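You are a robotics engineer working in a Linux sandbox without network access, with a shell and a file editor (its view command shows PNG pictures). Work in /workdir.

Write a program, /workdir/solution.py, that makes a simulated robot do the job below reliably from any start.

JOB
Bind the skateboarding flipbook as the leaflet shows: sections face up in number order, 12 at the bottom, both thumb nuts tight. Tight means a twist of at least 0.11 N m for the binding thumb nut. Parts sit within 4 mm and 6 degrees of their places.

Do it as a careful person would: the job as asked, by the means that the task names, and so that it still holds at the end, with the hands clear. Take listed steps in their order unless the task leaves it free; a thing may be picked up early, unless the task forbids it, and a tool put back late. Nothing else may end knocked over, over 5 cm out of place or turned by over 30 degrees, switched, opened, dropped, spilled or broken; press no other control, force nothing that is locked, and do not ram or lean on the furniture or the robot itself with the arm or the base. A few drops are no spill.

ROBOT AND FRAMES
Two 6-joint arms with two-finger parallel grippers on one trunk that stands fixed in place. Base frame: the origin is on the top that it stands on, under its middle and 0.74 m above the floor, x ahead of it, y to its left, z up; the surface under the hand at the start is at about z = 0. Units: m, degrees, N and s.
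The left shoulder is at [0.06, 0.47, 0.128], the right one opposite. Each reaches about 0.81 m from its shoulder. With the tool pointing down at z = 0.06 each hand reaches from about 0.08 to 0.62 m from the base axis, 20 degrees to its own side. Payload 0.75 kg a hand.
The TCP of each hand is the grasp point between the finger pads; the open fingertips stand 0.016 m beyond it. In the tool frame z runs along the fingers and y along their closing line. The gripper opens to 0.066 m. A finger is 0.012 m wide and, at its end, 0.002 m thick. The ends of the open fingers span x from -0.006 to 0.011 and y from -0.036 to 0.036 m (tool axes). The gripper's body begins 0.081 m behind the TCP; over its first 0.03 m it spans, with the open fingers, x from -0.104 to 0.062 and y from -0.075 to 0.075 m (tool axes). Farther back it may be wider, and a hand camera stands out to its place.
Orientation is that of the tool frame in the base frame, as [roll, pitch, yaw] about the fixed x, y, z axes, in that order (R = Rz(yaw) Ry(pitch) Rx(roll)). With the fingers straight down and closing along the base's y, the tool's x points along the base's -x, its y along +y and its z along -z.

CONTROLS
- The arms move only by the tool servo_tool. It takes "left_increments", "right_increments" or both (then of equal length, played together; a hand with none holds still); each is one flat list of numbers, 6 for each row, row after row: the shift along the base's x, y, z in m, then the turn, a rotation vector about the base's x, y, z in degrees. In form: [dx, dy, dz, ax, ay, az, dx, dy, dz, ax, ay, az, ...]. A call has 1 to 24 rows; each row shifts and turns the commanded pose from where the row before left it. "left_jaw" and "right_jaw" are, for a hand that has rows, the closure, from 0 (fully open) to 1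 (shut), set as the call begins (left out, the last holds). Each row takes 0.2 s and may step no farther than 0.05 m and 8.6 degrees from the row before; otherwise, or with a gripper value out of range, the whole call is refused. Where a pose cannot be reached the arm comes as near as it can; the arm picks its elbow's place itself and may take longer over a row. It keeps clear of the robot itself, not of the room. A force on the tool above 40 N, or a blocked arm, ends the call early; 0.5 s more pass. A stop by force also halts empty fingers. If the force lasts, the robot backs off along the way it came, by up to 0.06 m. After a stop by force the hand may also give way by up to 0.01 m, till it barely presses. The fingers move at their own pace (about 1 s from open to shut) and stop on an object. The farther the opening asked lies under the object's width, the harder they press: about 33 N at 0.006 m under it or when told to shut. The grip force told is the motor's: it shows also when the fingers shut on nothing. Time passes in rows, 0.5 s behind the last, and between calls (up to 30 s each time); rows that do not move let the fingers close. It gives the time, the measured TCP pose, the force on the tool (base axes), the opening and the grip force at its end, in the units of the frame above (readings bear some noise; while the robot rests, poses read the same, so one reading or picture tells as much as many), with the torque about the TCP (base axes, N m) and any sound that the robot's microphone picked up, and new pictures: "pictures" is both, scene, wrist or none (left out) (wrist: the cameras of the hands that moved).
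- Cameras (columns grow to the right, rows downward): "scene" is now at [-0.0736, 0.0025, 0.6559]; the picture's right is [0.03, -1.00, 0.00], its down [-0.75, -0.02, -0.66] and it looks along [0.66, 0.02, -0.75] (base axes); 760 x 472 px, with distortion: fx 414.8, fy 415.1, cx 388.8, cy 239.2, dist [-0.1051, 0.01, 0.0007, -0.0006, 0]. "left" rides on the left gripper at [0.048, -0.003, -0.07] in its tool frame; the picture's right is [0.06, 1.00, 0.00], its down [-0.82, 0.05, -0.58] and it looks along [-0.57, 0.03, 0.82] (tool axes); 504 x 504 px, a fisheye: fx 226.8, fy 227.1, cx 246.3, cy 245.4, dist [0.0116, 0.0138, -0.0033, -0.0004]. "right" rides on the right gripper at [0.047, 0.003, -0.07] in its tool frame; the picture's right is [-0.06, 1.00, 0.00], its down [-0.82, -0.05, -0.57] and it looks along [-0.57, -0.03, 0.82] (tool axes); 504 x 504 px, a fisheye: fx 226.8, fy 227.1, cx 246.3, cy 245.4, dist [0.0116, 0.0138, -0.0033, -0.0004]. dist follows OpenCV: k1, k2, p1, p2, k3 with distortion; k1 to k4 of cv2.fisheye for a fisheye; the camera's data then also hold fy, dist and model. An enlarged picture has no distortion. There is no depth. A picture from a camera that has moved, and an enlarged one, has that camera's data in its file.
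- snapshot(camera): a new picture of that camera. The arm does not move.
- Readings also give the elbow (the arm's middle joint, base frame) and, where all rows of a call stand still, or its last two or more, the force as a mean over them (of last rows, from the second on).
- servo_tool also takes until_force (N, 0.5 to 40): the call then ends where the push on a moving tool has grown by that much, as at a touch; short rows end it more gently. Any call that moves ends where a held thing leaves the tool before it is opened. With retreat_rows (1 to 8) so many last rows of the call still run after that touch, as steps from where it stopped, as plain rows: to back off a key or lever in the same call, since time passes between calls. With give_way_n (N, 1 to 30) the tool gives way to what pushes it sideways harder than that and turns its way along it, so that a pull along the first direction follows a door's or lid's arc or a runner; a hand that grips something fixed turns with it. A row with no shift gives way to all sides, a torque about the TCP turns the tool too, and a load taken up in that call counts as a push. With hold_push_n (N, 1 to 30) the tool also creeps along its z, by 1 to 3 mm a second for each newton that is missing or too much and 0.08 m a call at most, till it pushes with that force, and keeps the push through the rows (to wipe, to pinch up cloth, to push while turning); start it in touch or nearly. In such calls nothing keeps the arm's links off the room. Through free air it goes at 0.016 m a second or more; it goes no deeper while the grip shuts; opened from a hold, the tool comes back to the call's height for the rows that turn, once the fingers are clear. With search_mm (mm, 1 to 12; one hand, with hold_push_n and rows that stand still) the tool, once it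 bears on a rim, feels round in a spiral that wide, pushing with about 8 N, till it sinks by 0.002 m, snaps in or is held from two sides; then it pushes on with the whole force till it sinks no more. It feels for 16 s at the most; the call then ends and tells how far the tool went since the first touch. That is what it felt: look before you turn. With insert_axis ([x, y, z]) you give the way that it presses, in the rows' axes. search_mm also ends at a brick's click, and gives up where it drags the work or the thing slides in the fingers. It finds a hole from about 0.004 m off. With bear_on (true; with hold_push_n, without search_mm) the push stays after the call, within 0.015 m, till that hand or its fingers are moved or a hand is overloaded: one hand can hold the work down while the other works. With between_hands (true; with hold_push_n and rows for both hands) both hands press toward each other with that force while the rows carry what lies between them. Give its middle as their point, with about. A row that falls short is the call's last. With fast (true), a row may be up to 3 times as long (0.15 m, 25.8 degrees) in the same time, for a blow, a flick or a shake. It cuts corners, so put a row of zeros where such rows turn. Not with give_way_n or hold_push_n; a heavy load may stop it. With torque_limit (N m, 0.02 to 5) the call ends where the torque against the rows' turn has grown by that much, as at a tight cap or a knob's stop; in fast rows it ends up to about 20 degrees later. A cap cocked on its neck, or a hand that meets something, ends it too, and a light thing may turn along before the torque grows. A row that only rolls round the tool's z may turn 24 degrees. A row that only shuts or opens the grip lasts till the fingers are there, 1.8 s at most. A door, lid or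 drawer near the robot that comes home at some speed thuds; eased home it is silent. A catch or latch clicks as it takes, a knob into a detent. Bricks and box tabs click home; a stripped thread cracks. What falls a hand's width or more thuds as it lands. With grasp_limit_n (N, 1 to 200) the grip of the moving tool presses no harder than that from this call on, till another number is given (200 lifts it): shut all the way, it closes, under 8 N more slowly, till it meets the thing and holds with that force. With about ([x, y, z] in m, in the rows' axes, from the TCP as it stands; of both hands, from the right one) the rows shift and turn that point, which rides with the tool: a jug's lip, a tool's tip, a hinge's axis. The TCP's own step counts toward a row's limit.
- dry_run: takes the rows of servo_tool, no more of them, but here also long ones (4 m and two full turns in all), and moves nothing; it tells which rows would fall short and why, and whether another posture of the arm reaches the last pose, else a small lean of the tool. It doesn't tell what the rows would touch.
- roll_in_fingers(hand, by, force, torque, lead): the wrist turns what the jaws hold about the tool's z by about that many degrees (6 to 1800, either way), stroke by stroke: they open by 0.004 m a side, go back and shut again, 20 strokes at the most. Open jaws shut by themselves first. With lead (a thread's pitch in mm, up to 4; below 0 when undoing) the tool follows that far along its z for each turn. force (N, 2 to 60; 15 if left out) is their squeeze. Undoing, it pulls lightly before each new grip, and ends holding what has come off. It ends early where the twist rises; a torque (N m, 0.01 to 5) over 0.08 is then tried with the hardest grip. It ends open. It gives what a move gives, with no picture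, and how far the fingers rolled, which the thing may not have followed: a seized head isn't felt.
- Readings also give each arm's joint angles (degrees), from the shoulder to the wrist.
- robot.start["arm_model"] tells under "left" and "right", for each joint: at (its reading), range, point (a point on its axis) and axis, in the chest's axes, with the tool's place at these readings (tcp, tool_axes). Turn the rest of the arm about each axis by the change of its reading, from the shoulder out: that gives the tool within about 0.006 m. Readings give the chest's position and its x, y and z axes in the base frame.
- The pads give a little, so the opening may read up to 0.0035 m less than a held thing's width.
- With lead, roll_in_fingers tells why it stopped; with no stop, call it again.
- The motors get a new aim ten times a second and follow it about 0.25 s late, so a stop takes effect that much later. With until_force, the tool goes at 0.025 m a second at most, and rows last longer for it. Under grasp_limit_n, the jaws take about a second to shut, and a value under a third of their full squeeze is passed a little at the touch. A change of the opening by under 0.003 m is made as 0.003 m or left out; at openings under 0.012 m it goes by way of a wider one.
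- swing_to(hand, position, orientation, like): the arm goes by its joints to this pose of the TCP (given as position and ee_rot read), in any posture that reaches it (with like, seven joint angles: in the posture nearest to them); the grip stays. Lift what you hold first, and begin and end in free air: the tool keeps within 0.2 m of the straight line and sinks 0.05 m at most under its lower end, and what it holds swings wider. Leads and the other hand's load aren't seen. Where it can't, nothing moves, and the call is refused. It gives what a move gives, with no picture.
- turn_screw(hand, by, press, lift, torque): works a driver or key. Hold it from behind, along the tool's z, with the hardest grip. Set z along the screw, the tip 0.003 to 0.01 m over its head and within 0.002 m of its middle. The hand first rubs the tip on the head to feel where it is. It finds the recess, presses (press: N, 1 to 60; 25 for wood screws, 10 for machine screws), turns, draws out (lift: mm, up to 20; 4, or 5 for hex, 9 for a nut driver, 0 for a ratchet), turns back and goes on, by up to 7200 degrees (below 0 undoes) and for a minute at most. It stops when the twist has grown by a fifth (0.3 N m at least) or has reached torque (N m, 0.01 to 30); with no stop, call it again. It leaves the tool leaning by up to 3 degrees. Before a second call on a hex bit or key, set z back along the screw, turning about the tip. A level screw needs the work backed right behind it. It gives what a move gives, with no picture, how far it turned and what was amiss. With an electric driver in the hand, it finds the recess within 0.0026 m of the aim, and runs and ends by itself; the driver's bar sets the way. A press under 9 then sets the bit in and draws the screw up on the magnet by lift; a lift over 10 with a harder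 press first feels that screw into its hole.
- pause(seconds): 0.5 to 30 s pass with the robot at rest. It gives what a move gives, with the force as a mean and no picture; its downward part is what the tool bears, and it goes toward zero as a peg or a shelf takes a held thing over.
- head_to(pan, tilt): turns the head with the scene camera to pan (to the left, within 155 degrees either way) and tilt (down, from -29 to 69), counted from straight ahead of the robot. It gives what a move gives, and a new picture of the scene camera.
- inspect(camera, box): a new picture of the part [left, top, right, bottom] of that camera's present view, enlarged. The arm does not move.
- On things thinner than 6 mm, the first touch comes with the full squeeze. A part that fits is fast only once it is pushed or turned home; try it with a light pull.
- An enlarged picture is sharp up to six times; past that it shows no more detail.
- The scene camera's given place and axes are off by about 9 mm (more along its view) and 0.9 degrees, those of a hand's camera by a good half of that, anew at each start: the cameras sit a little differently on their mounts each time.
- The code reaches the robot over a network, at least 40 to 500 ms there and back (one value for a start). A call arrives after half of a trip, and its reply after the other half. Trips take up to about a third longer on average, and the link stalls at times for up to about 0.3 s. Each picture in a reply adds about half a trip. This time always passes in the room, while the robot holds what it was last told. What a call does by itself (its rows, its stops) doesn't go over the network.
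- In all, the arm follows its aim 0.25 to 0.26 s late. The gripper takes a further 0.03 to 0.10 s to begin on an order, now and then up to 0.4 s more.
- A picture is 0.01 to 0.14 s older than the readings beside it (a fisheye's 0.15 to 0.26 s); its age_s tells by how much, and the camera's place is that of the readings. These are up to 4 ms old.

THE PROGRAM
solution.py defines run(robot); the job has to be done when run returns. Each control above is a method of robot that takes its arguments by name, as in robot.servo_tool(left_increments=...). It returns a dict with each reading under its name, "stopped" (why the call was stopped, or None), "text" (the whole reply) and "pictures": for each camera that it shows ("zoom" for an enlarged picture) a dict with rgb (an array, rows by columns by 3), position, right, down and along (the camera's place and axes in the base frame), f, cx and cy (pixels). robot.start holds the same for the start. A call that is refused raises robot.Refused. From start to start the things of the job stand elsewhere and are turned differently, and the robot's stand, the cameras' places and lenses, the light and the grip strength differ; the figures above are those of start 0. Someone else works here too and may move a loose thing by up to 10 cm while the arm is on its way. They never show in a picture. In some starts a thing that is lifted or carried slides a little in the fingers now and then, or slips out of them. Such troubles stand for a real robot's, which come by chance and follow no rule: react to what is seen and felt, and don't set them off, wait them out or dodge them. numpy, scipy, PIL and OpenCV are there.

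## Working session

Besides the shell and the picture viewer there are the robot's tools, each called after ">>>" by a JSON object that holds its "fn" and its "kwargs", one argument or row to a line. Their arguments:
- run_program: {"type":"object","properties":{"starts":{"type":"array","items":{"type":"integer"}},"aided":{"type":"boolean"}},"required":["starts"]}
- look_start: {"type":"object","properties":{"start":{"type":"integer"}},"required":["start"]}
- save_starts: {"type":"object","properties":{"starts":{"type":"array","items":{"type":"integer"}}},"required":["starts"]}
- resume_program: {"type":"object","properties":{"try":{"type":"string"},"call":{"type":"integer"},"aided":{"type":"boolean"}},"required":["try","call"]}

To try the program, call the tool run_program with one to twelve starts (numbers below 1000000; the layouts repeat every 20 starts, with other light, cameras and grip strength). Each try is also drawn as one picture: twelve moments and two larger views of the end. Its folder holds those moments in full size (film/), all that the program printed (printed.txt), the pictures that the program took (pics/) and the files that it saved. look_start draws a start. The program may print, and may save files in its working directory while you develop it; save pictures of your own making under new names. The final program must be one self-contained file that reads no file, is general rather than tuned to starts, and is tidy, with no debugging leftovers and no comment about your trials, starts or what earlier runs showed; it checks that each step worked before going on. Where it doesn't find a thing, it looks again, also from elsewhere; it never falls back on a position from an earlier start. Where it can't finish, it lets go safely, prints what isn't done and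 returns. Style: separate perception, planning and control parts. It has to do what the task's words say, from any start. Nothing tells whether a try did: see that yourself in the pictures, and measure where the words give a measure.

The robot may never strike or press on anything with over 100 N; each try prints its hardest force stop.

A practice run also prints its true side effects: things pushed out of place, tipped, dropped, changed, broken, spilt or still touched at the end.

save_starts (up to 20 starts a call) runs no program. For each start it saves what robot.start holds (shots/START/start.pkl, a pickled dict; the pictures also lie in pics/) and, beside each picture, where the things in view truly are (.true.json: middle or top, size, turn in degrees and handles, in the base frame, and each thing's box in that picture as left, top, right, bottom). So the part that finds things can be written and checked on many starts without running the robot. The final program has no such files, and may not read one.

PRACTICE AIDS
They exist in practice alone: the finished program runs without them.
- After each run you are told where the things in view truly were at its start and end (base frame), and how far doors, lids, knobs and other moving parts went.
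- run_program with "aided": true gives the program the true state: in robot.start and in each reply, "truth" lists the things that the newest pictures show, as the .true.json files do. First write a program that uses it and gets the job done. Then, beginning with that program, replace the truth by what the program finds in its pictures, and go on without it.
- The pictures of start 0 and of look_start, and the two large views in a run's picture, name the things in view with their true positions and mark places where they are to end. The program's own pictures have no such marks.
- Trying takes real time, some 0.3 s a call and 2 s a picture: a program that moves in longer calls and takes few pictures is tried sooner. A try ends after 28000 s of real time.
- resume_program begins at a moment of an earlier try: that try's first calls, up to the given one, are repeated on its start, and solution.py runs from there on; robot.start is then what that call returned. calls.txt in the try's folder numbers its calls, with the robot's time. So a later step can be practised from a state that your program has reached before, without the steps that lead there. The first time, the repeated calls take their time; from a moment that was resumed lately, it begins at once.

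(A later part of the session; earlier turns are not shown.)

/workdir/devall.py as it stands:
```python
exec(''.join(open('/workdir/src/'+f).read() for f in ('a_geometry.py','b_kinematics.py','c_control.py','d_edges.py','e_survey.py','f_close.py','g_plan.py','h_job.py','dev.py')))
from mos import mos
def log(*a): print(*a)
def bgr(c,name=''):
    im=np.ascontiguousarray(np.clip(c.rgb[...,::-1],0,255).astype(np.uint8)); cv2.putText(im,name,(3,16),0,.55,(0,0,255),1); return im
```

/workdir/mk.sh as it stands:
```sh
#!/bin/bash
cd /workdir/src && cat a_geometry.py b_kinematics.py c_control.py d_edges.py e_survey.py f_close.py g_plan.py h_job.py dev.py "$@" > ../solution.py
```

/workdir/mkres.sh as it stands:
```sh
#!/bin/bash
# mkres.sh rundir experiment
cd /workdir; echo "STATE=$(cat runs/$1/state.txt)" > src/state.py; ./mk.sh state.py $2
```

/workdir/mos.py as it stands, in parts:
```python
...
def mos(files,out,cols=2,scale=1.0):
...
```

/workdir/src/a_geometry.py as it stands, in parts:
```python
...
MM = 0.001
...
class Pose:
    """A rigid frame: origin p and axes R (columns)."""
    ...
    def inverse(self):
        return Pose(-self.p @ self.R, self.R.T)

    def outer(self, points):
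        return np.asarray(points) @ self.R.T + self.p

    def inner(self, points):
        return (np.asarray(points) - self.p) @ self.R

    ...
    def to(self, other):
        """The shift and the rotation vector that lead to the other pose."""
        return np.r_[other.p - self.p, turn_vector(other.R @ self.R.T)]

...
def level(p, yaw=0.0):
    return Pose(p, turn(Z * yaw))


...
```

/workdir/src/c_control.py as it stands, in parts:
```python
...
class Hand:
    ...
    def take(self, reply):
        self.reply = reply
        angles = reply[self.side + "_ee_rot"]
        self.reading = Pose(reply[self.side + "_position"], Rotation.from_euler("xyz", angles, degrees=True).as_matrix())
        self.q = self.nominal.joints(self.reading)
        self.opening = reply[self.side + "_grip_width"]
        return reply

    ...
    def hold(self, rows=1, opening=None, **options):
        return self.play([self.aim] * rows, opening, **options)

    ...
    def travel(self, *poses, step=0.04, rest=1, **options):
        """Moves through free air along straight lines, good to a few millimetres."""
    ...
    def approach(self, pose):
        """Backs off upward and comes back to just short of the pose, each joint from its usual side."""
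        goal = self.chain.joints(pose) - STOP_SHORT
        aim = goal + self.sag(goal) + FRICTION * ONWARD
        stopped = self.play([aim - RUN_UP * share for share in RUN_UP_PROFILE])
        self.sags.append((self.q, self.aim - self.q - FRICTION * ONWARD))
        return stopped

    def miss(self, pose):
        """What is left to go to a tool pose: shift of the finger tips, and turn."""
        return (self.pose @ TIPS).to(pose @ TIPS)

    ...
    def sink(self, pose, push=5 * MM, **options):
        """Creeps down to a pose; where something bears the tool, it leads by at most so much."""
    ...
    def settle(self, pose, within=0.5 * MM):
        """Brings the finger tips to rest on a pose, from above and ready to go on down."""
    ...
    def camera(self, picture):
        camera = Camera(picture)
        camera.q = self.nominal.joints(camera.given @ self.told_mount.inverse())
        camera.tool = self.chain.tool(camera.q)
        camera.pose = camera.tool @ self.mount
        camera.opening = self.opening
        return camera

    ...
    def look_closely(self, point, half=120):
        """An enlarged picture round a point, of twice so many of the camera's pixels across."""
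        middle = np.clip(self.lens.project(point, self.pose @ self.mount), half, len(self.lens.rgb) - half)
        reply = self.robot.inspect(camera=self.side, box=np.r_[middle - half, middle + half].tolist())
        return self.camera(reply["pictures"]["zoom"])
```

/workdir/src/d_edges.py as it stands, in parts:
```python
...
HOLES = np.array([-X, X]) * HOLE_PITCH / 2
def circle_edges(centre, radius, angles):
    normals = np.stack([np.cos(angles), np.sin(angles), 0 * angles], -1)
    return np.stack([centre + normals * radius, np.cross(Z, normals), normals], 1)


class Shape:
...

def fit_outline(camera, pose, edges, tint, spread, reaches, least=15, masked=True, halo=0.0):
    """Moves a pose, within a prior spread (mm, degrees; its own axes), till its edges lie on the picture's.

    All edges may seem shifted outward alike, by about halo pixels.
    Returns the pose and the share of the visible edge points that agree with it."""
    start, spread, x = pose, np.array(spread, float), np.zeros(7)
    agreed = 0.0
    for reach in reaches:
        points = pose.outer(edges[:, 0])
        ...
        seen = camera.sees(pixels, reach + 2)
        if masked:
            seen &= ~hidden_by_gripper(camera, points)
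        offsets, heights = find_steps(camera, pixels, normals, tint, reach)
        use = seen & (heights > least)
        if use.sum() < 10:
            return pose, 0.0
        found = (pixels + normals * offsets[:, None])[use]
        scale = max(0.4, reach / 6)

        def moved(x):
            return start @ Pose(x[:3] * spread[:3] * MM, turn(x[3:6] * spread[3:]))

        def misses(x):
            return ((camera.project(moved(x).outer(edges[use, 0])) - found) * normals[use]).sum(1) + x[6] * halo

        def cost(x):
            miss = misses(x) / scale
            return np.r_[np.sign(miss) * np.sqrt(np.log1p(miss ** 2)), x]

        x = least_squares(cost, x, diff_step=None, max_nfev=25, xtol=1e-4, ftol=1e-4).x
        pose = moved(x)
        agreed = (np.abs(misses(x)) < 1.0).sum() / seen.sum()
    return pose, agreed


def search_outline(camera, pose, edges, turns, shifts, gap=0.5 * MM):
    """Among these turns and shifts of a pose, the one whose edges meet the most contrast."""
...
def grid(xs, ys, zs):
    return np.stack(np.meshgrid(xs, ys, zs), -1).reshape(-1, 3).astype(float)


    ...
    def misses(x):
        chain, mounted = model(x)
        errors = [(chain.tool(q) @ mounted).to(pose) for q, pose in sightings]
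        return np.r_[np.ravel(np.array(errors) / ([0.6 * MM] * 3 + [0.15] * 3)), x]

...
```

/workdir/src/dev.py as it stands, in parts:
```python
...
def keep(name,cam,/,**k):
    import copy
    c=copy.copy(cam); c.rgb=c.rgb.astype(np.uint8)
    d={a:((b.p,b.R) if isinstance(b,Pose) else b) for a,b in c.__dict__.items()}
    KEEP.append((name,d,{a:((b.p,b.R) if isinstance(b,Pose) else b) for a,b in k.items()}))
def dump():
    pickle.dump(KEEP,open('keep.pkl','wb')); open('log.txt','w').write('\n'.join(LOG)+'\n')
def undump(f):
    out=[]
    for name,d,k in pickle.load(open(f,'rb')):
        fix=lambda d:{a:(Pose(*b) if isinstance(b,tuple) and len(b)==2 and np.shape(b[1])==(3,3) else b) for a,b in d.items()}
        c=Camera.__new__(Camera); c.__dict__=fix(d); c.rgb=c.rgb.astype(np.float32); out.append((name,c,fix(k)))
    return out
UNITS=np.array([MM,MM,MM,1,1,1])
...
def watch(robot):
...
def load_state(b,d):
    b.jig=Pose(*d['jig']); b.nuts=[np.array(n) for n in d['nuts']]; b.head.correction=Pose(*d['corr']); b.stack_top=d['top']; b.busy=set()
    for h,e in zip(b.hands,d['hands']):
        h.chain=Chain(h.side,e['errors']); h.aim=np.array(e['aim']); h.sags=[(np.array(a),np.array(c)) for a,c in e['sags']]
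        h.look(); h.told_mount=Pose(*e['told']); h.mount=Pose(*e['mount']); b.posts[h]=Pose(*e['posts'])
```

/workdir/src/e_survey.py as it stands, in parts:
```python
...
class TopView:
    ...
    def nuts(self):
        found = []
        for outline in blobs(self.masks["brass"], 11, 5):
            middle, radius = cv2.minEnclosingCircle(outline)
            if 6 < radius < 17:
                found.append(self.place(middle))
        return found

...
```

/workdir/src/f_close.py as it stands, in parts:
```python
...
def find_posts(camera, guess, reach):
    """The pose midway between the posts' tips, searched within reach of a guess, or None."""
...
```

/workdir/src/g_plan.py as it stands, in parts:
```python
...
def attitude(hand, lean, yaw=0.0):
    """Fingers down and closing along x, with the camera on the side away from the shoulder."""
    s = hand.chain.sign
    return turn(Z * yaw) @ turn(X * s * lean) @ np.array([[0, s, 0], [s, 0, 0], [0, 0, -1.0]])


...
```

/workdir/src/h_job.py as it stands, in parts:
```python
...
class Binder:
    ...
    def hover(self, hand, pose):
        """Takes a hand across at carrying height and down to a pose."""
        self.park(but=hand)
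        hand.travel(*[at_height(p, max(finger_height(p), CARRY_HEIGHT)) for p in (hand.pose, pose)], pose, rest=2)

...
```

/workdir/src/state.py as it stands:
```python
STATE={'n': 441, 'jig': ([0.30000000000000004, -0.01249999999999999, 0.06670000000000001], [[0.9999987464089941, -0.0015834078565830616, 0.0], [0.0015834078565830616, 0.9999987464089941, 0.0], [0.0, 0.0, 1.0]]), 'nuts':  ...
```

View /workdir/pics/a.png

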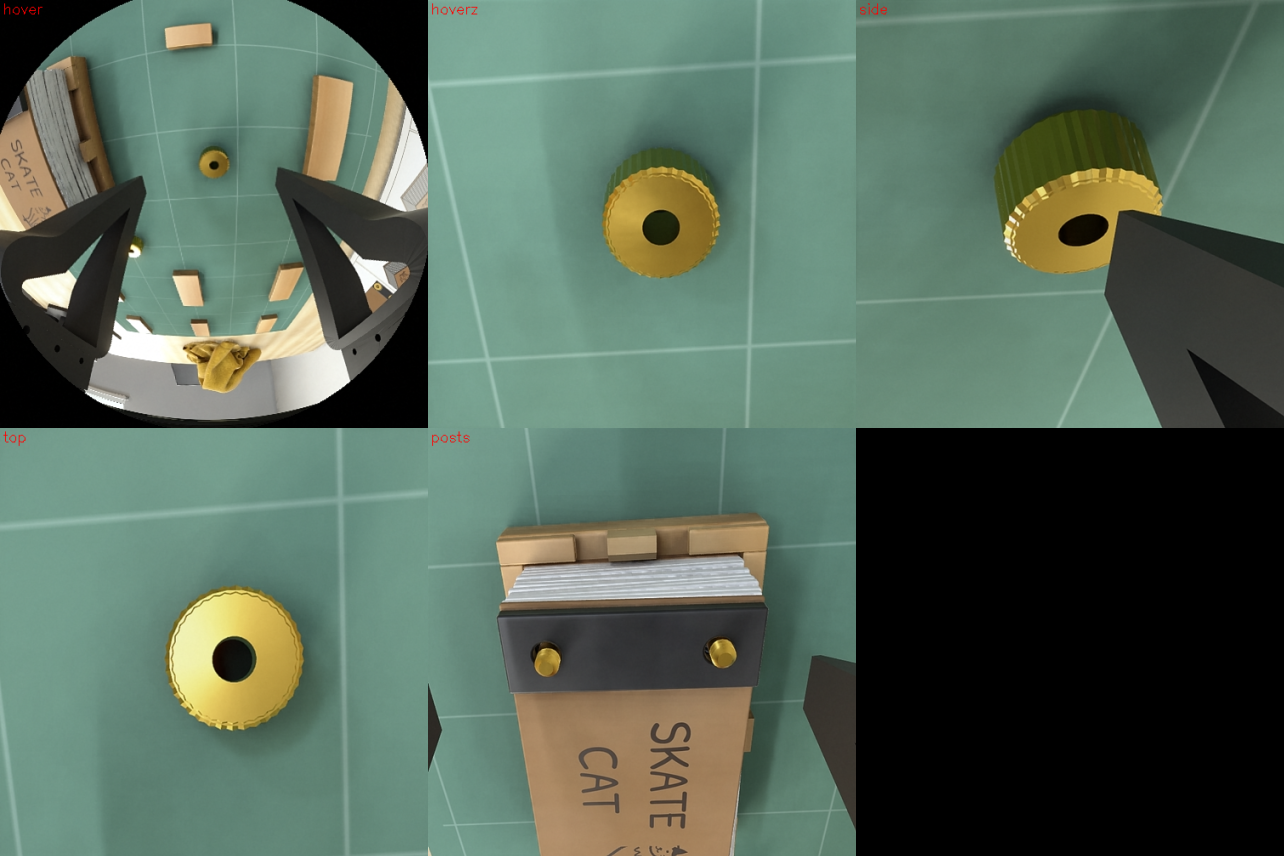

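```bash
cd /workdir; cat >> src/f_close.py <<'E'


NUT_HEIGHT, NUT_RADIUS, NUT_BORE = 13 * MM, 9 * MM, 2.85 * MM
NUT_TINT = np.array([1.0, 0, -1])


def fit_nut(camera, pose, reach, height_spread):
    """The middle of a nut's top face, searched within reach (mm) of a guess, or None."""
    angles = np.linspace(0, 2 * np.pi, 32, endpoint=False)
    edges = np.vstack([circle_edges(-Z * 0.7 * MM, NUT_RADIUS, angles), circle_edges(0 * Z, NUT_BORE, angles) * [[1], [1], [-1]]])
    across = np.arange(-reach, reach + 0.1, 0.6)
    pose = search_outline(camera, pose, edges, [0 * Z], grid(across, across, 0) * MM)
    scale = camera.f[0] * MM / np.linalg.norm(pose.p - camera.pose.p)
    pose, agreed = fit_outline(camera, pose, edges, NUT_TINT, [2, 2, height_spread, 0.3, 0.3, 0.01],
                               (scale, 0.6 * scale), 8, halo=1.0, within=0.3 * scale)
    log("  nut", round(agreed, 2), pose.p / MM)
    return pose if agreed > 0.6 else None
E
python3 - <<'E'
s=open('/workdir/src/d_edges.py').read()
s=s.replace("masked=True, halo=0.0):","masked=True, halo=0.0, within=1.0):")
s=s.replace("(np.abs(misses(x)) < 1.0)","(np.abs(misses(x)) < within)").replace("scale = max(0.4, reach / 6)","scale = max(0.4 * within, reach / 6)")
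open('/workdir/src/d_edges.py','w').write(s)
exec(open('/workdir/devall.py').read())
for n,c,k in undump('/workdir/runs/015_start0/keep.pkl')[1:4]:
    for hs in (.01,5): fit_nut(c,level([.412,-.073,.022]),10,hs)
E
cat > src/x6.py <<'E'
def log(*a): print(*a)
def run(robot):
    watch(robot); b=Binder(robot); load_state(b,STATE); h=b.hands[1]
    try:
        nut=b.nuts[0].copy(); nut[2]=.022
        R=attitude(h,0)
        b.hover(h,Pose(nut+Z*.035,R)); h.hold(1,opening=.036)
        p=fit_nut(h.look_closely(nut,60),level(nut),10,.3)
        g=Pose(p.p+Z*.006,R); h.settle(g.moved(Z*.012),.5*MM); h.sink(g); print('down',h.miss(g)/UNITS)
        h.hold(6,opening=0,grasp_limit_n=20); print(h.opening,h.reply['right_gripper_force']); held=h.pose.inverse()@p
        P=b.posts[h]; hole=HOLES[0]
        def tool(cl,aside=0): return Pose(P.outer(hole+Y*aside)+Z*(NUT_HEIGHT+cl)-R@held.p,R)
        b.hover(h,tool(.02,-.02)); h.approach(tool(.005,-.02))
        c=h.look_closely(P.p,100); keep('beside',c); n=fit_nut(c,c.tool@held,4,1); print('held',held.p/MM,c.tool.inner(n.p)/MM); held=c.tool.inverse()@n
        q=find_posts(c,P,.005); print('posts',q and P.to(q)/UNITS); P=q or P
        h.travel(tool(.014),rest=0); print(h.settle(tool(.003)),h.miss(tool(.003))/UNITS)
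        h.sink(tool(-.004)); print('on',h.miss(tool(-.004))/UNITS,h.reply['right_contact_force'],watch.nuts,watch.n)
        c=h.look_closely(P.p,100); keep('on',c); n=fit_nut(c,c.tool@held,4,1)
        for i in range(3):
            p0=h.pose; r=h.take(robot.roll_in_fingers(hand='right',by=360,force=15,torque=.16,lead=.8))
            print({k:v for k,v in r.items() if k not in robot.start},p0.to(h.pose)/UNITS,h.opening,r['clock'],r['right_contact_force'],r['right_ft_torque'])
            keep('rolled',h.look_closely(P.p,100)); print(watch.nuts)
        print(r['text'][:700])
    finally: dump()
E
sed -i "s/if k not in robot.start}/if k not in robot.start and k!='truth'}/" src/x6.py
./mkres.sh 013_start0 x6.py
```

```text
  nut 1.0 [411.49 -71.42  22.  ]
  nut 1.0 [411.49 -71.69  21.34]
  nut 0.89 [412.81 -70.61  22.  ]
  nut 0.91 [412.33 -69.5   22.96]
  nut 0.95 [411.56 -72.    22.  ]
  nut 0.94 [411.6  -71.98  20.66]
```

>>> {"fn": "resume_program", "kwargs": {
  "try": "013_start0",
  "call": 441,
  "aided": true
}}

```text
start 0: the program ran to its end; ended at 735 s after 39 calls; force stops 0; side effects: flip nut is still touched; picture: runs/016_start0/film.png
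truly, at the start (base frame, m): card section one middle [0.385, -0.22, 0.018], turned -90.0 degrees; card section two middle [0.275, 0.12, 0.018], turned -90.0 degrees; card section three middle [0.495, -0.355, 0.018], turned -90.0 degrees; card section four middle [0.385, 0.255, 0.018], turned -90.0 degrees; card section five middle [0.495, 0.255, 0.018], turned -90.0 degrees; card section six middle [0.275, -0.355, 0.018], turned -90.0 degrees; card section seven middle [0.275, 0.255, 0.018], turned -90.0 degrees; card section eight middle [0.495, -0.22, 0.018], turned -90.0 degrees; card section nine middle [0.385, 0.12, 0.018], turned -90.0 degrees; card section ten middle [0.495, 0.12, 0.018], turned -90.0 degrees; card section eleven middle [0.275, -0.22, 0.018], turned -90.0 degrees; card section twelve middle [0.385, -0.355, 0.018], turned -90.0 degrees; front cover middle [0.495, -0.05, 0.018], turned -90.0 degrees; spine bar middle [0.41, 0.005, 0.019], turned -90.0 degrees; binding thumb nut middle [0.419, -0.07, 0.016], turned -164.0 degrees; binding thumb nut middle [0.344, -0.142, 0.016], turned -50.0 degrees
truly, at the end (base frame, m): card section one middle [0.314, -0.05, 0.058], turned -92.0 degrees; card section two middle [0.314, -0.05, 0.055], turned -92.0 degrees; card section three middle [0.313, -0.05, 0.053], turned -92.0 degrees; card section four middle [0.313, -0.05, 0.05], turned -92.0 degrees; card section five middle [0.312, -0.05, 0.048], turned -92.0 degrees; card section six middle [0.313, -0.05, 0.045], turned -92.0 degrees; card section seven middle [0.313, -0.05, 0.043], turned -92.0 degrees; card section eight middle [0.312, -0.05, 0.04], turned -92.0 degrees; card section nine middle [0.311, -0.049, 0.038], turned -92.0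 degrees; card section ten middle [0.311, -0.049, 0.035], turned -92.0 degrees; card section eleven middle [0.311, -0.049, 0.033], turned -92.0 degrees; card section twelve middle [0.311, -0.049, 0.03], turned -92.0 degrees; front cover middle [0.314, -0.051, 0.06], turned -92.0 degrees; spine bar middle [0.316, -0.009, 0.065], turned -92.0 degrees; binding thumb nut middle [0.298, -0.009, 0.08], turned -162.0 degrees; binding thumb nut middle [0.344, -0.142, 0.016], turned -50.0 degrees
  nut 1.0 [411.49 -71.29  21.84]
down [ 1.11  0.58  0.07 -0.05 -0.25  0.11]
0.016 18.7
  nut 0.61 [285.29 -32.5   94.01]
held [0.8  1.48 4.12] [-0.65  0.15  3.88]
  posts 0.23 0.98
posts [ 0.24  1.32 -0.23  0.    0.    0.23]
MOVED 25 14 section 1 [0.31, -0.049, 0.054] [0.312, -0.049, 0.061] -93.0 5
False [ 0.55 -0.94  0.43 -0.38  0.04  0.2 ]
on [ 0.86 -1.34 -5.88 -0.38  0.04  0.11] [-4.6, -10.3, 11.9] [([0.291, -0.007, 0.08], -159.0, 5), ([0.344, -0.142, 0.016], -50.0, 0)] 32
  nut 0.16 [281.71  -4.18  80.16]
STOPPED 34 the grip shut on nothing
MOVED 34 8 section 1 [0.309, -0.048, 0.06] [0.314, -0.05, 0.058] -92.0 5
{'left_mean force': [0.18, -0.02, 0.09], 'right_mean force': [-0.37, 1.13, 0.67], 'fingers rolled': 1.0, 'strokes': 1} [-2.43  2.53 15.05 -0.27  1.76 60.95] 0.0 730.3 [-1.5, -0.8, 0.4] [-0.02, 0.1, -0.01]
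[([0.298, -0.009, 0.08], -162.0, 5), ([0.344, -0.142, 0.016], -50.0, 0)]
STOPPED 36 the jaws are shut, and hold nothing
{'left_mean force': [0.2, -0.09, -0.01], 'right_mean force': [-1.31, -0.48, 0.2], 'fingers rolled': 0.0, 'strokes': 0} [-0.1 -0.   0.  -0.   0.  -0. ] 0.0 732.5 [-1.7, -0.2, -0.5] [0.05, 0.05, 0.01]
[([0.298, -0.009, 0.08], -162.0, 5), ([0.344, -0.142, 0.016], -50.0, 0)]
STOPPED 38 the jaws are shut, and hold nothing
{'left_mean force': [0.11, -0.07, -0.2], 'right_mean force': [-1.19, -0.21, -0.03], 'fingers rolled': 0.0, 'strokes': 0} [-0.1  0.1  0.  -0.   0.   0. ] 0.0 734.8 [-1.1, -0.8, 0.0] [0.01, 0.09, 0.01]
[([0.298, -0.009, 0.08], -162.0, 5), ([0.344, -0.142, 0.016], -50.0, 0)]
clock: 734.8
left_position: [0.2863, 0.3673, 0.2288]
left_ee_rot: [178.4, -7.5, -90.8]
left_contact_force: [-0.1, -0.7, 0.3]
left_mean force: [0.11, -0.07, -0.2]
left_ft_torque: [0.03, 0.0, -0.02]
left_grip_width: 0.0655
left_gripper_force: 0.0
left_joint angles: [18.2, -21.7, 0.0, 112.1, 7.7, 88.9, 107.2]
left_elbow: [0.007, 0.4871, 0.4291]
right_position: [0.289, 0.0024, 0.0975]
right_ee_rot: [-179.0, 3.3, 151.1]
right_contact_force: [-1.1, -0.8, 0.0]
right_mean force: [-1.19, -0.21, -0.03]
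right_ft_torque: [0.01, 0.09, 0.01]
right_grip_width: 0.0
right_gripper_force: 26.2
right_joint angles: [65.4, 37.8, 0.0, 58.3, -3.2, 85.2, 94.6]
right_elbow: [0.1561, -0.2602, 0.3292]
chest position: [
```

```bash
cd /workdir; tail -n 32 runs/016_start0/calls.txt | tr '\n' ';'; python3 - <<'E'
exec(open('devall.py').read())
K=undump('runs/016_start0/keep.pkl')
mos([bgr(c,n) for n,c,k in K[:3]],'pics/a.png',3,.85)
E
ls runs/016_start0 runs/016_start0/film
```

```text
449 635.9 s servo_tool;450 637.5 s servo_tool;451 640.1 s servo_tool;452 643.0 s servo_tool;453 644.8 s servo_tool;454 644.9 s inspect;455 646.0 s servo_tool;456 647.9 s servo_tool;457 649.3 s servo_tool;458 650.5 s servo_tool;459 651.5 s servo_tool;460 653.4 s servo_tool;461 655.5 s servo_tool;462 656.6 s servo_tool;463 658.4 s servo_tool;464 660.4 s servo_tool;465 661.6 s servo_tool;466 663.4 s servo_tool;467 664.8 s servo_tool;468 666.0 s servo_tool;469 667.2 s servo_tool;470 668.4 s servo_tool;471 669.4 s servo_tool;472 670.4 s servo_tool;473 671.8 s servo_tool;474 671.9 s inspect;475 730.3 s roll_in_fingers;476 730.4 s inspect;477 732.5 s roll_in_fingers;478 732.7 s inspect;479 734.8 s roll_in_fingers;480 734.9 s inspect;runs/016_start0:
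calls.txt
film
film.png
keep.pkl
log.txt
pics
printed.txt
solution.py

runs/016_start0/film:
00_620s.png
01_620s.png
02_653s.png
03_653s.png
04_653s.png
05_653s.png
06_730s.png
07_730s.png
08_730s.png
09_730s.png
10_735s.png
11_735s.png
```

View /workdir/pics/a.png

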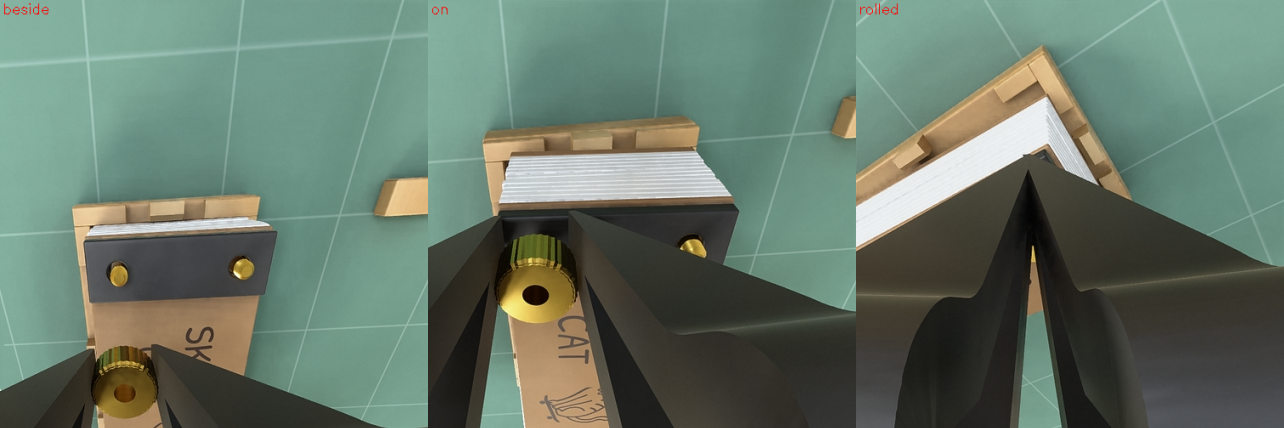

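```bash
cd /workdir; ls; wc -l src/*.py; cat src/a_geometry.py src/b_kinematics.py src/c_control.py
```

```text
an1.pkl
an1.py
an10.py
an11.py
an2.pkl
an2.py
an3.py
an4.py
an5.pkl
an5.py
an6.py
an7.py
an8.py
an9.py
cam.py
devall.py
digits.pkl
e1.py
e2.py
e3.py
e3lib.py
e4.py
e5.py
gt.py
kin.py
lib0.py
mk.sh
mkres.sh
mos.py
pics
runs
shots
solution.py
src
start0
t1.py
t2.py
v1.py
v2.py
v3.py
v4.py
v5.py
v6.py
v7.py
v8.py
v9.py
  123 src/a_geometry.py
   70 src/b_kinematics.py
  163 src/c_control.py
  206 src/d_edges.py
   55 src/dev.py
  169 src/e_survey.py
   76 src/f_close.py
   52 src/g_plan.py
  162 src/h_job.py
    1 src/state.py
   38 src/x1.py
   17 src/x2.py
   21 src/x3.py
  101 src/x4.py
   14 src/x5.py
   24 src/x6.py
   19 src/xcommon.py
 1311 total
import cv2
import numpy as np
from scipy.ndimage import map_coordinates
from scipy.optimize import least_squares, linear_sum_assignment, nnls
from scipy.spatial.transform import Rotation

MM = 0.001
X, Y, Z = np.eye(3)


# ---------------------------------------------------------------- geometry

def turn(vector):
    """Rotation matrix of a rotation vector in degrees."""
    return cv2.Rodrigues(np.radians(np.asarray(vector, float)))[0]


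def turn_vector(matrix):
    return Rotation.from_matrix(matrix).as_rotvec(degrees=True)


def unit(v):
    return v / (np.linalg.norm(v, axis=-1, keepdims=True) + 1e-12)


class Pose:
    """A rigid frame: origin p and axes R (columns)."""

    def __init__(self, p=(0, 0, 0), R=np.eye(3)):
        self.p, self.R = np.array(p, float), np.array(R, float)

    def __matmul__(self, other):
        return Pose(self.p + self.R @ other.p, self.R @ other.R)

    def inverse(self):
        return Pose(-self.p @ self.R, self.R.T)

    def outer(self, points):
        return np.asarray(points) @ self.R.T + self.p

    def inner(self, points):
        return (np.asarray(points) - self.p) @ self.R

    def moved(self, shift, vector=(0, 0, 0)):
        """Shifted, and turned about its own origin, along the outer axes."""
        return Pose(self.p + shift, turn(vector) @ self.R)

    def to(self, other):
        """The shift and the rotation vector that lead to the other pose."""
        return np.r_[other.p - self.p, turn_vector(other.R @ self.R.T)]

    @property
    def yaw(self):
        return np.degrees(np.arctan2(self.R[1, 0], self.R[0, 0]))


def level(p, yaw=0.0):
    return Pose(p, turn(Z * yaw))


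class Camera:
    """A picture with its lens model and its pose (x right, y down, z along)."""

    def __init__(self, picture, pose=None):
        self.rgb = np.asarray(picture["rgb"], np.float32)
        u, _, vt = np.linalg.svd(np.array([picture[k] for k in ("right", "down", "along")], float).T)
        self.given = Pose(picture["position"], u @ vt)
        self.pose = pose or self.given
        self.model = picture.get("model")
        self.dist = np.array(picture.get("dist", np.zeros(5)), float)
        self.f = np.array([picture["f"], picture.get("fy", picture["f"])], float)
        self.c = np.array([picture["cx"], picture["cy"]], float) - (0.5 if self.model else 0.0)

    def project(self, points, pose=None):
        local = (pose or self.pose).inner(points)
        if self.model == "fisheye":
            radius = np.hypot(local[..., 0], local[..., 1]) + 1e-12
            angle = np.arctan2(radius, local[..., 2])
            bent = angle * np.polyval(np.r_[self.dist[::-1], 1], angle ** 2)
            flat = local[..., :2] * (bent / radius)[..., None]
        else:
            flat = local[..., :2] / np.maximum(local[..., 2:], 1e-6)
            if self.model:
                k1, k2, p1, p2, k3 = self.dist
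                x, y = flat[..., 0], flat[..., 1]
                r2 = np.minimum(x * x + y * y, 2.0)
                gain = 1 + r2 * (k1 + r2 * (k2 + r2 * k3))
                flat = np.stack([x * gain + 2 * p1 * x * y + p2 * (r2 + 2 * x * x),
                                 y * gain + p1 * (r2 + 2 * y * y) + 2 * p2 * x * y], -1)
        return flat * self.f + self.c

    def rays(self, pixels):
        pixels = np.asarray(pixels, float)
        matrix = np.array([[self.f[0], 0, self.c[0]], [0, self.f[1], self.c[1]], [0, 0, 1]])
        undistort = cv2.fisheye.undistortPoints if self.model == "fisheye" else cv2.undistortPoints
        flat = undistort(pixels.reshape(-1, 1, 2), matrix, self.dist).reshape(pixels.shape)
        return unit(np.concatenate([flat, np.ones_like(flat[..., :1])], -1)) @ self.pose.R.T

    def on_plane(self, pixels, z):
        rays = self.rays(pixels)
        return self.pose.p + rays * ((z - self.pose.p[2]) / rays[..., 2])[..., None]

    def sees(self, pixels, margin=3):
        size = np.array(self.rgb.shape[1::-1])
        inside = ((pixels > margin) & (pixels < size - 1 - margin)).all(-1)
        if self.model == "fisheye":
            inside &= np.linalg.norm(pixels - self.c, axis=-1) < 1.06 * self.f[0]
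        return inside

    def colours(self, pixels):
        flat = np.asarray(pixels, float).reshape(-1, 2).T[::-1]
        channels = [map_coordinates(self.rgb[..., k], flat, order=1) for k in range(3)]
        return np.stack(channels, -1).reshape(np.shape(pixels)[:-1] + (3,))

    def flatten(self, pose, xs, ys):
        """The plane z = 0 of a pose as a picture: rows follow xs, columns follow ys."""
        grid = np.stack(np.broadcast_arrays(xs[:, None], ys[None], 0.0), -1)
        pixels = self.project(pose.outer(grid))
        seen = self.sees(pixels, 0)
        pixels = pixels.astype(np.float32)
        return cv2.remap(self.rgb, pixels[..., 0], pixels[..., 1], cv2.INTER_LINEAR) * seen[..., None], seen


# ---------------------------------------------------------------- kinematics

JOINT_LOW = np.array([-175, -104, 2, -175, -105, -175.0])
JOINT_HIGH = np.array([175, 70, 178, 175, 126, 175.0])
UPPER_ARM, FOREARM, HAND = np.array([0.05955, 0, 0.3]), 0.3, 0.2
LONGEST_REACH = 0.598


def about(axis, degrees):
    c, s = np.cos(np.radians(degrees)), np.sin(np.radians(degrees))
    if axis == "y":
        return np.array([[c, 0, s], [0, 1, 0], [-s, 0, c]])
    return np.array([[c, -s, 0], [s, c, 0], [0, 0, 1]])


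class Chain:
    """The joints of one arm. With errors of zero it gives the robot's own readings."""

    def __init__(self, side, errors=np.zeros(11)):
        self.side, self.errors = side, np.array(errors, float)
        self.sign = 1 if side == "right" else -1
        self.offsets = self.errors[:6]
        self.shoulder = np.array([0.06, -0.47 * self.sign, 0.128]) + self.errors[6:9] * MM
        self.stand = turn([*self.errors[9:11], 0])

    def frames(self, q):
        q, s = q + self.offsets, self.sign
        swung = self.stand @ about("z", s * q[0])
        upper = swung @ about("y", q[1])
        fore = upper @ about("y", q[2])
        rolled = fore @ about("z", s * q[3])
        bent = rolled @ about("y", q[4])
        elbow = self.shoulder + upper @ UPPER_ARM
        wrist = elbow + fore[:, 2] * FOREARM
        tool = Pose(wrist + bent[:, 2] * HAND, bent @ about("z", s * q[5]))
        axes = np.array([s * swung[:, 2], swung[:, 1], upper[:, 1], s * fore[:, 2], rolled[:, 1], s * bent[:, 2]])
        return tool, axes, np.array([self.shoulder, self.shoulder, elbow, wrist, wrist, wrist])

    def tool(self, q):
        return self.frames(q)[0]

    def jacobian(self, q):
        tool, axes, points = self.frames(q)
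        return np.vstack([np.radians(np.cross(axes, tool.p - points).T), axes.T])

    def reach(self, pose):
        return np.linalg.norm(pose.p - pose.R[:, 2] * HAND - self.shoulder)

    def joints(self, pose):
        """The elbow-up joint angles for a tool pose; out of reach, the arm points at it."""
        s = self.sign
        wrist = self.stand.T @ (pose.p - pose.R[:, 2] * HAND - self.shoulder)
        span, upper = min(np.linalg.norm(wrist), LONGEST_REACH + 4 * MM), np.linalg.norm(UPPER_ARM)
        crook = np.degrees(np.arctan2(UPPER_ARM[0], UPPER_ARM[2]))
        swing = np.degrees(np.arctan2(wrist[1], wrist[0]))
        at_shoulder, at_elbow = np.degrees(np.arccos(np.clip(
            [(upper ** 2 + span ** 2 - FOREARM ** 2) / (2 * upper * span),
             (span ** 2 - upper ** 2 - FOREARM ** 2) / (2 * upper * FOREARM)], -1, 1)))
        lift = np.degrees(np.arctan2(np.hypot(*wrist[:2]), wrist[2])) - at_shoulder - crook
        bend = at_elbow + crook
        rest = (self.stand @ about("z", swing) @ about("y", lift + bend)).T @ pose.R
        roll, pitch, spin = Rotation.from_matrix(rest).as_euler("ZYZ", degrees=True)
        return np.array([s * swing, lift, bend, s * roll, pitch, s * spin]) - self.offsets

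    def margin(self, pose):
        """Degrees left to the nearest joint limit; below zero the pose is out of reach."""
        q = self.joints(pose)
        return min((q - JOINT_LOW).min(), (JOINT_HIGH - q).min(), (LONGEST_REACH - self.reach(pose)) / MM)


# ---------------------------------------------------------------- control

FRICTION = np.array([0.15, 1.0, 0.5, 0.2, 0.35, 0.2])  # degrees by which a joint trails its aim
RUN_UP = np.array([1.0, 3.5, 2.0, 1.5, -2.5, 1.5])  # joint travel of an approach from above
RUN_UP_PROFILE = (0.6, 1, 0.5, 0.15, 0, 0)
ONWARD = np.sign(RUN_UP)
STOP_SHORT = np.array([0.35, 0.9, 0.8, 0.4, -1.2, 0.6])
CARE = np.array([0.15 * MM, 0.15 * MM, 0.6 * MM, 0.6, 0.4, 0.3])  # misses that count alike
TIPS = Pose(np.array([3.5, 0, 14.3]) * MM)
FULL_OPENING = 66 * MM


def near(miss, within):
    return (np.linalg.norm(miss[:2]) < within and abs(miss[2]) < 2.5 * within
            and np.abs(miss[3:5]).max() < 1.5 and abs(miss[5]) < 0.8)


class Hand:
    """One arm with its gripper and camera. Poses are true ones, by the calibrated chain."""

    def __init__(self, robot, side):
        self.robot, self.side = robot, side
        self.nominal, self.chain = Chain(side), Chain(side)
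        self.take(robot.start)
        self.aim = self.q.copy()
        self.sags = [(self.q, np.zeros(6))]
        self.lens = self.told_mount = self.mount = None

    def take(self, reply):
        self.reply = reply
        angles = reply[self.side + "_ee_rot"]
        self.reading = Pose(reply[self.side + "_position"], Rotation.from_euler("xyz", angles, degrees=True).as_matrix())
        self.q = self.nominal.joints(self.reading)
        self.opening = reply[self.side + "_grip_width"]
        return reply

    @property
    def pose(self):
        return self.chain.tool(self.q)

    def play(self, aims, opening=None, **options):
        """Runs through joint aims, one row each. Returns why it was stopped, if it was."""
        rows, last = [], self.nominal.tool(self.aim)
        for aim in aims:
            pose = self.nominal.tool(aim)
            step = last.to(pose)
            parts = int(max(np.linalg.norm(step[:3]) / 0.048, np.linalg.norm(step[3:]) / 8.4)) + 1
            rows += [step / parts] * parts
            last = pose
        if opening is not None:
            options[self.side + "_jaw"] = float(np.clip(1 - opening / FULL_OPENING, 0, 1))
        for first in range(0, len(rows), 24):
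            options[self.side + "_increments"] = np.ravel(rows[first:first + 24]).tolist()
            if self.take(self.robot.servo_tool(**options))["stopped"]:
                self.aim = self.q + self.sag(self.q)
                return self.reply["stopped"]
        self.aim = np.array(aims[-1])
        return None

    def hold(self, rows=1, opening=None, **options):
        return self.play([self.aim] * rows, opening, **options)

    def sag(self, q):
        """How far the aim has to lead a joint against gravity, from the nearest known posture."""
        return min(reversed(self.sags), key=lambda known: np.abs(known[0] - q)[:3].sum())[1]

    def line(self, start, pose, step):
        """Joint angles along the straight tool path from given joint angles to a pose."""
        first = self.chain.tool(start)
        way = first.to(pose)
        count = int(max(np.linalg.norm(way[:3]) / step, np.linalg.norm(way[3:]) / (180 * step))) + 1
        return [self.chain.joints(first.moved(*np.split(way * k / count, 2))) for k in range(1, count + 1)]

    def travel(self, *poses, step=0.04, rest=1, **options):
        """Moves through free air along straight lines, good to a few millimetres."""
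        path = [self.q]
        for pose in poses:
            path += self.line(path[-1], pose, step)
        leads = FRICTION * np.clip(np.diff(path, axis=0) / 0.3, -1, 1)
        aims = [q + self.sag(q) + lead for q, lead in zip(path, [0.7 * leads[0], *leads])]
        return self.play(aims + aims[-1:] * rest, **options)

    def can_reach(self, poses):
        """Whether the robot would let the tool go through these poses."""
        told = [self.nominal.tool(q) for q in [self.aim] + [self.chain.joints(pose) for pose in poses]]
        rows = np.ravel([a.to(b) for a, b in zip(told, told[1:])]).tolist()
        return "fall short" not in self.robot.dry_run(**{self.side + "_increments": rows})["text"]

    def approach(self, pose):
        """Backs off upward and comes back to just short of the pose, each joint from its usual side."""
        goal = self.chain.joints(pose) - STOP_SHORT
        aim = goal + self.sag(goal) + FRICTION * ONWARD
        stopped = self.play([aim - RUN_UP * share for share in RUN_UP_PROFILE])
        self.sags.append((self.q, self.aim - self.q - FRICTION * ONWARD))
        return stopped

    def miss(self, pose):
        """What is left to go to a tool pose: shift of the finger tips, and turn."""
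        return (self.pose @ TIPS).to(pose @ TIPS)

    def onward_step(self, pose):
        """The joint step toward a pose that reverses no joint, and what it leaves to go."""
        jacobian = self.chain.jacobian(self.q)
        jacobian[:3] += np.radians(np.cross(jacobian[3:].T, self.pose.R @ TIPS.p)).T
        miss = self.miss(pose)
        size = nnls(jacobian * ONWARD / CARE[:, None], miss / CARE)[0]
        return size * ONWARD, miss - jacobian @ (size * ONWARD)

    def creep(self, pose, share=1.0, **options):
        """Goes on toward a near pose without crossing any joint's friction band."""
        step = self.onward_step(pose)[0] * share
        count = int(np.linalg.norm(self.miss(pose)[:3]) / (3 * MM)) + 1
        return self.play([self.aim + step * min(k / count, 1) for k in range(1, count + 2)], **options)

    def sink(self, pose, push=5 * MM, **options):
        """Creeps down to a pose; where something bears the tool, it leads by at most so much."""
        lead = 0.0
        for _ in range(5):
            gap = -self.miss(pose)[2]
            if gap < 0.6 * MM or lead > push or self.creep(pose, **options):
                break
            lead = max(0.0, lead - self.miss(pose)[2])
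        return -self.miss(pose)[2]

    def settle(self, pose, within=0.5 * MM):
        """Brings the finger tips to rest on a pose, from above and ready to go on down."""
        for _ in range(4):
            if self.approach(pose):
                return False
            for step in range(7):
                miss, left = self.miss(pose), self.onward_step(pose)[1]
                if near(miss, within):
                    return True
                if not near(left, within * 0.8):
                    break
                if self.creep(pose, 0.85):
                    return False
        return near(self.miss(pose), 2 * within)

    def camera(self, picture):
        camera = Camera(picture)
        camera.q = self.nominal.joints(camera.given @ self.told_mount.inverse())
        camera.tool = self.chain.tool(camera.q)
        camera.pose = camera.tool @ self.mount
        camera.opening = self.opening
        return camera

    def look(self):
        if self.told_mount is None:
            self.hold(2, pictures="wrist")
            picture = self.reply["pictures"][self.side]
            self.lens = Camera(picture)
            self.told_mount = self.mount = self.reading.inverse() @ self.lens.given
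            return self.camera(picture)
        return self.camera(self.robot.snapshot(camera=self.side)["pictures"][self.side])

    def look_closely(self, point, half=120):
        """An enlarged picture round a point, of twice so many of the camera's pixels across."""
        middle = np.clip(self.lens.project(point, self.pose @ self.mount), half, len(self.lens.rgb) - half)
        reply = self.robot.inspect(camera=self.side, box=np.r_[middle - half, middle + half].tolist())
        return self.camera(reply["pictures"]["zoom"])
```

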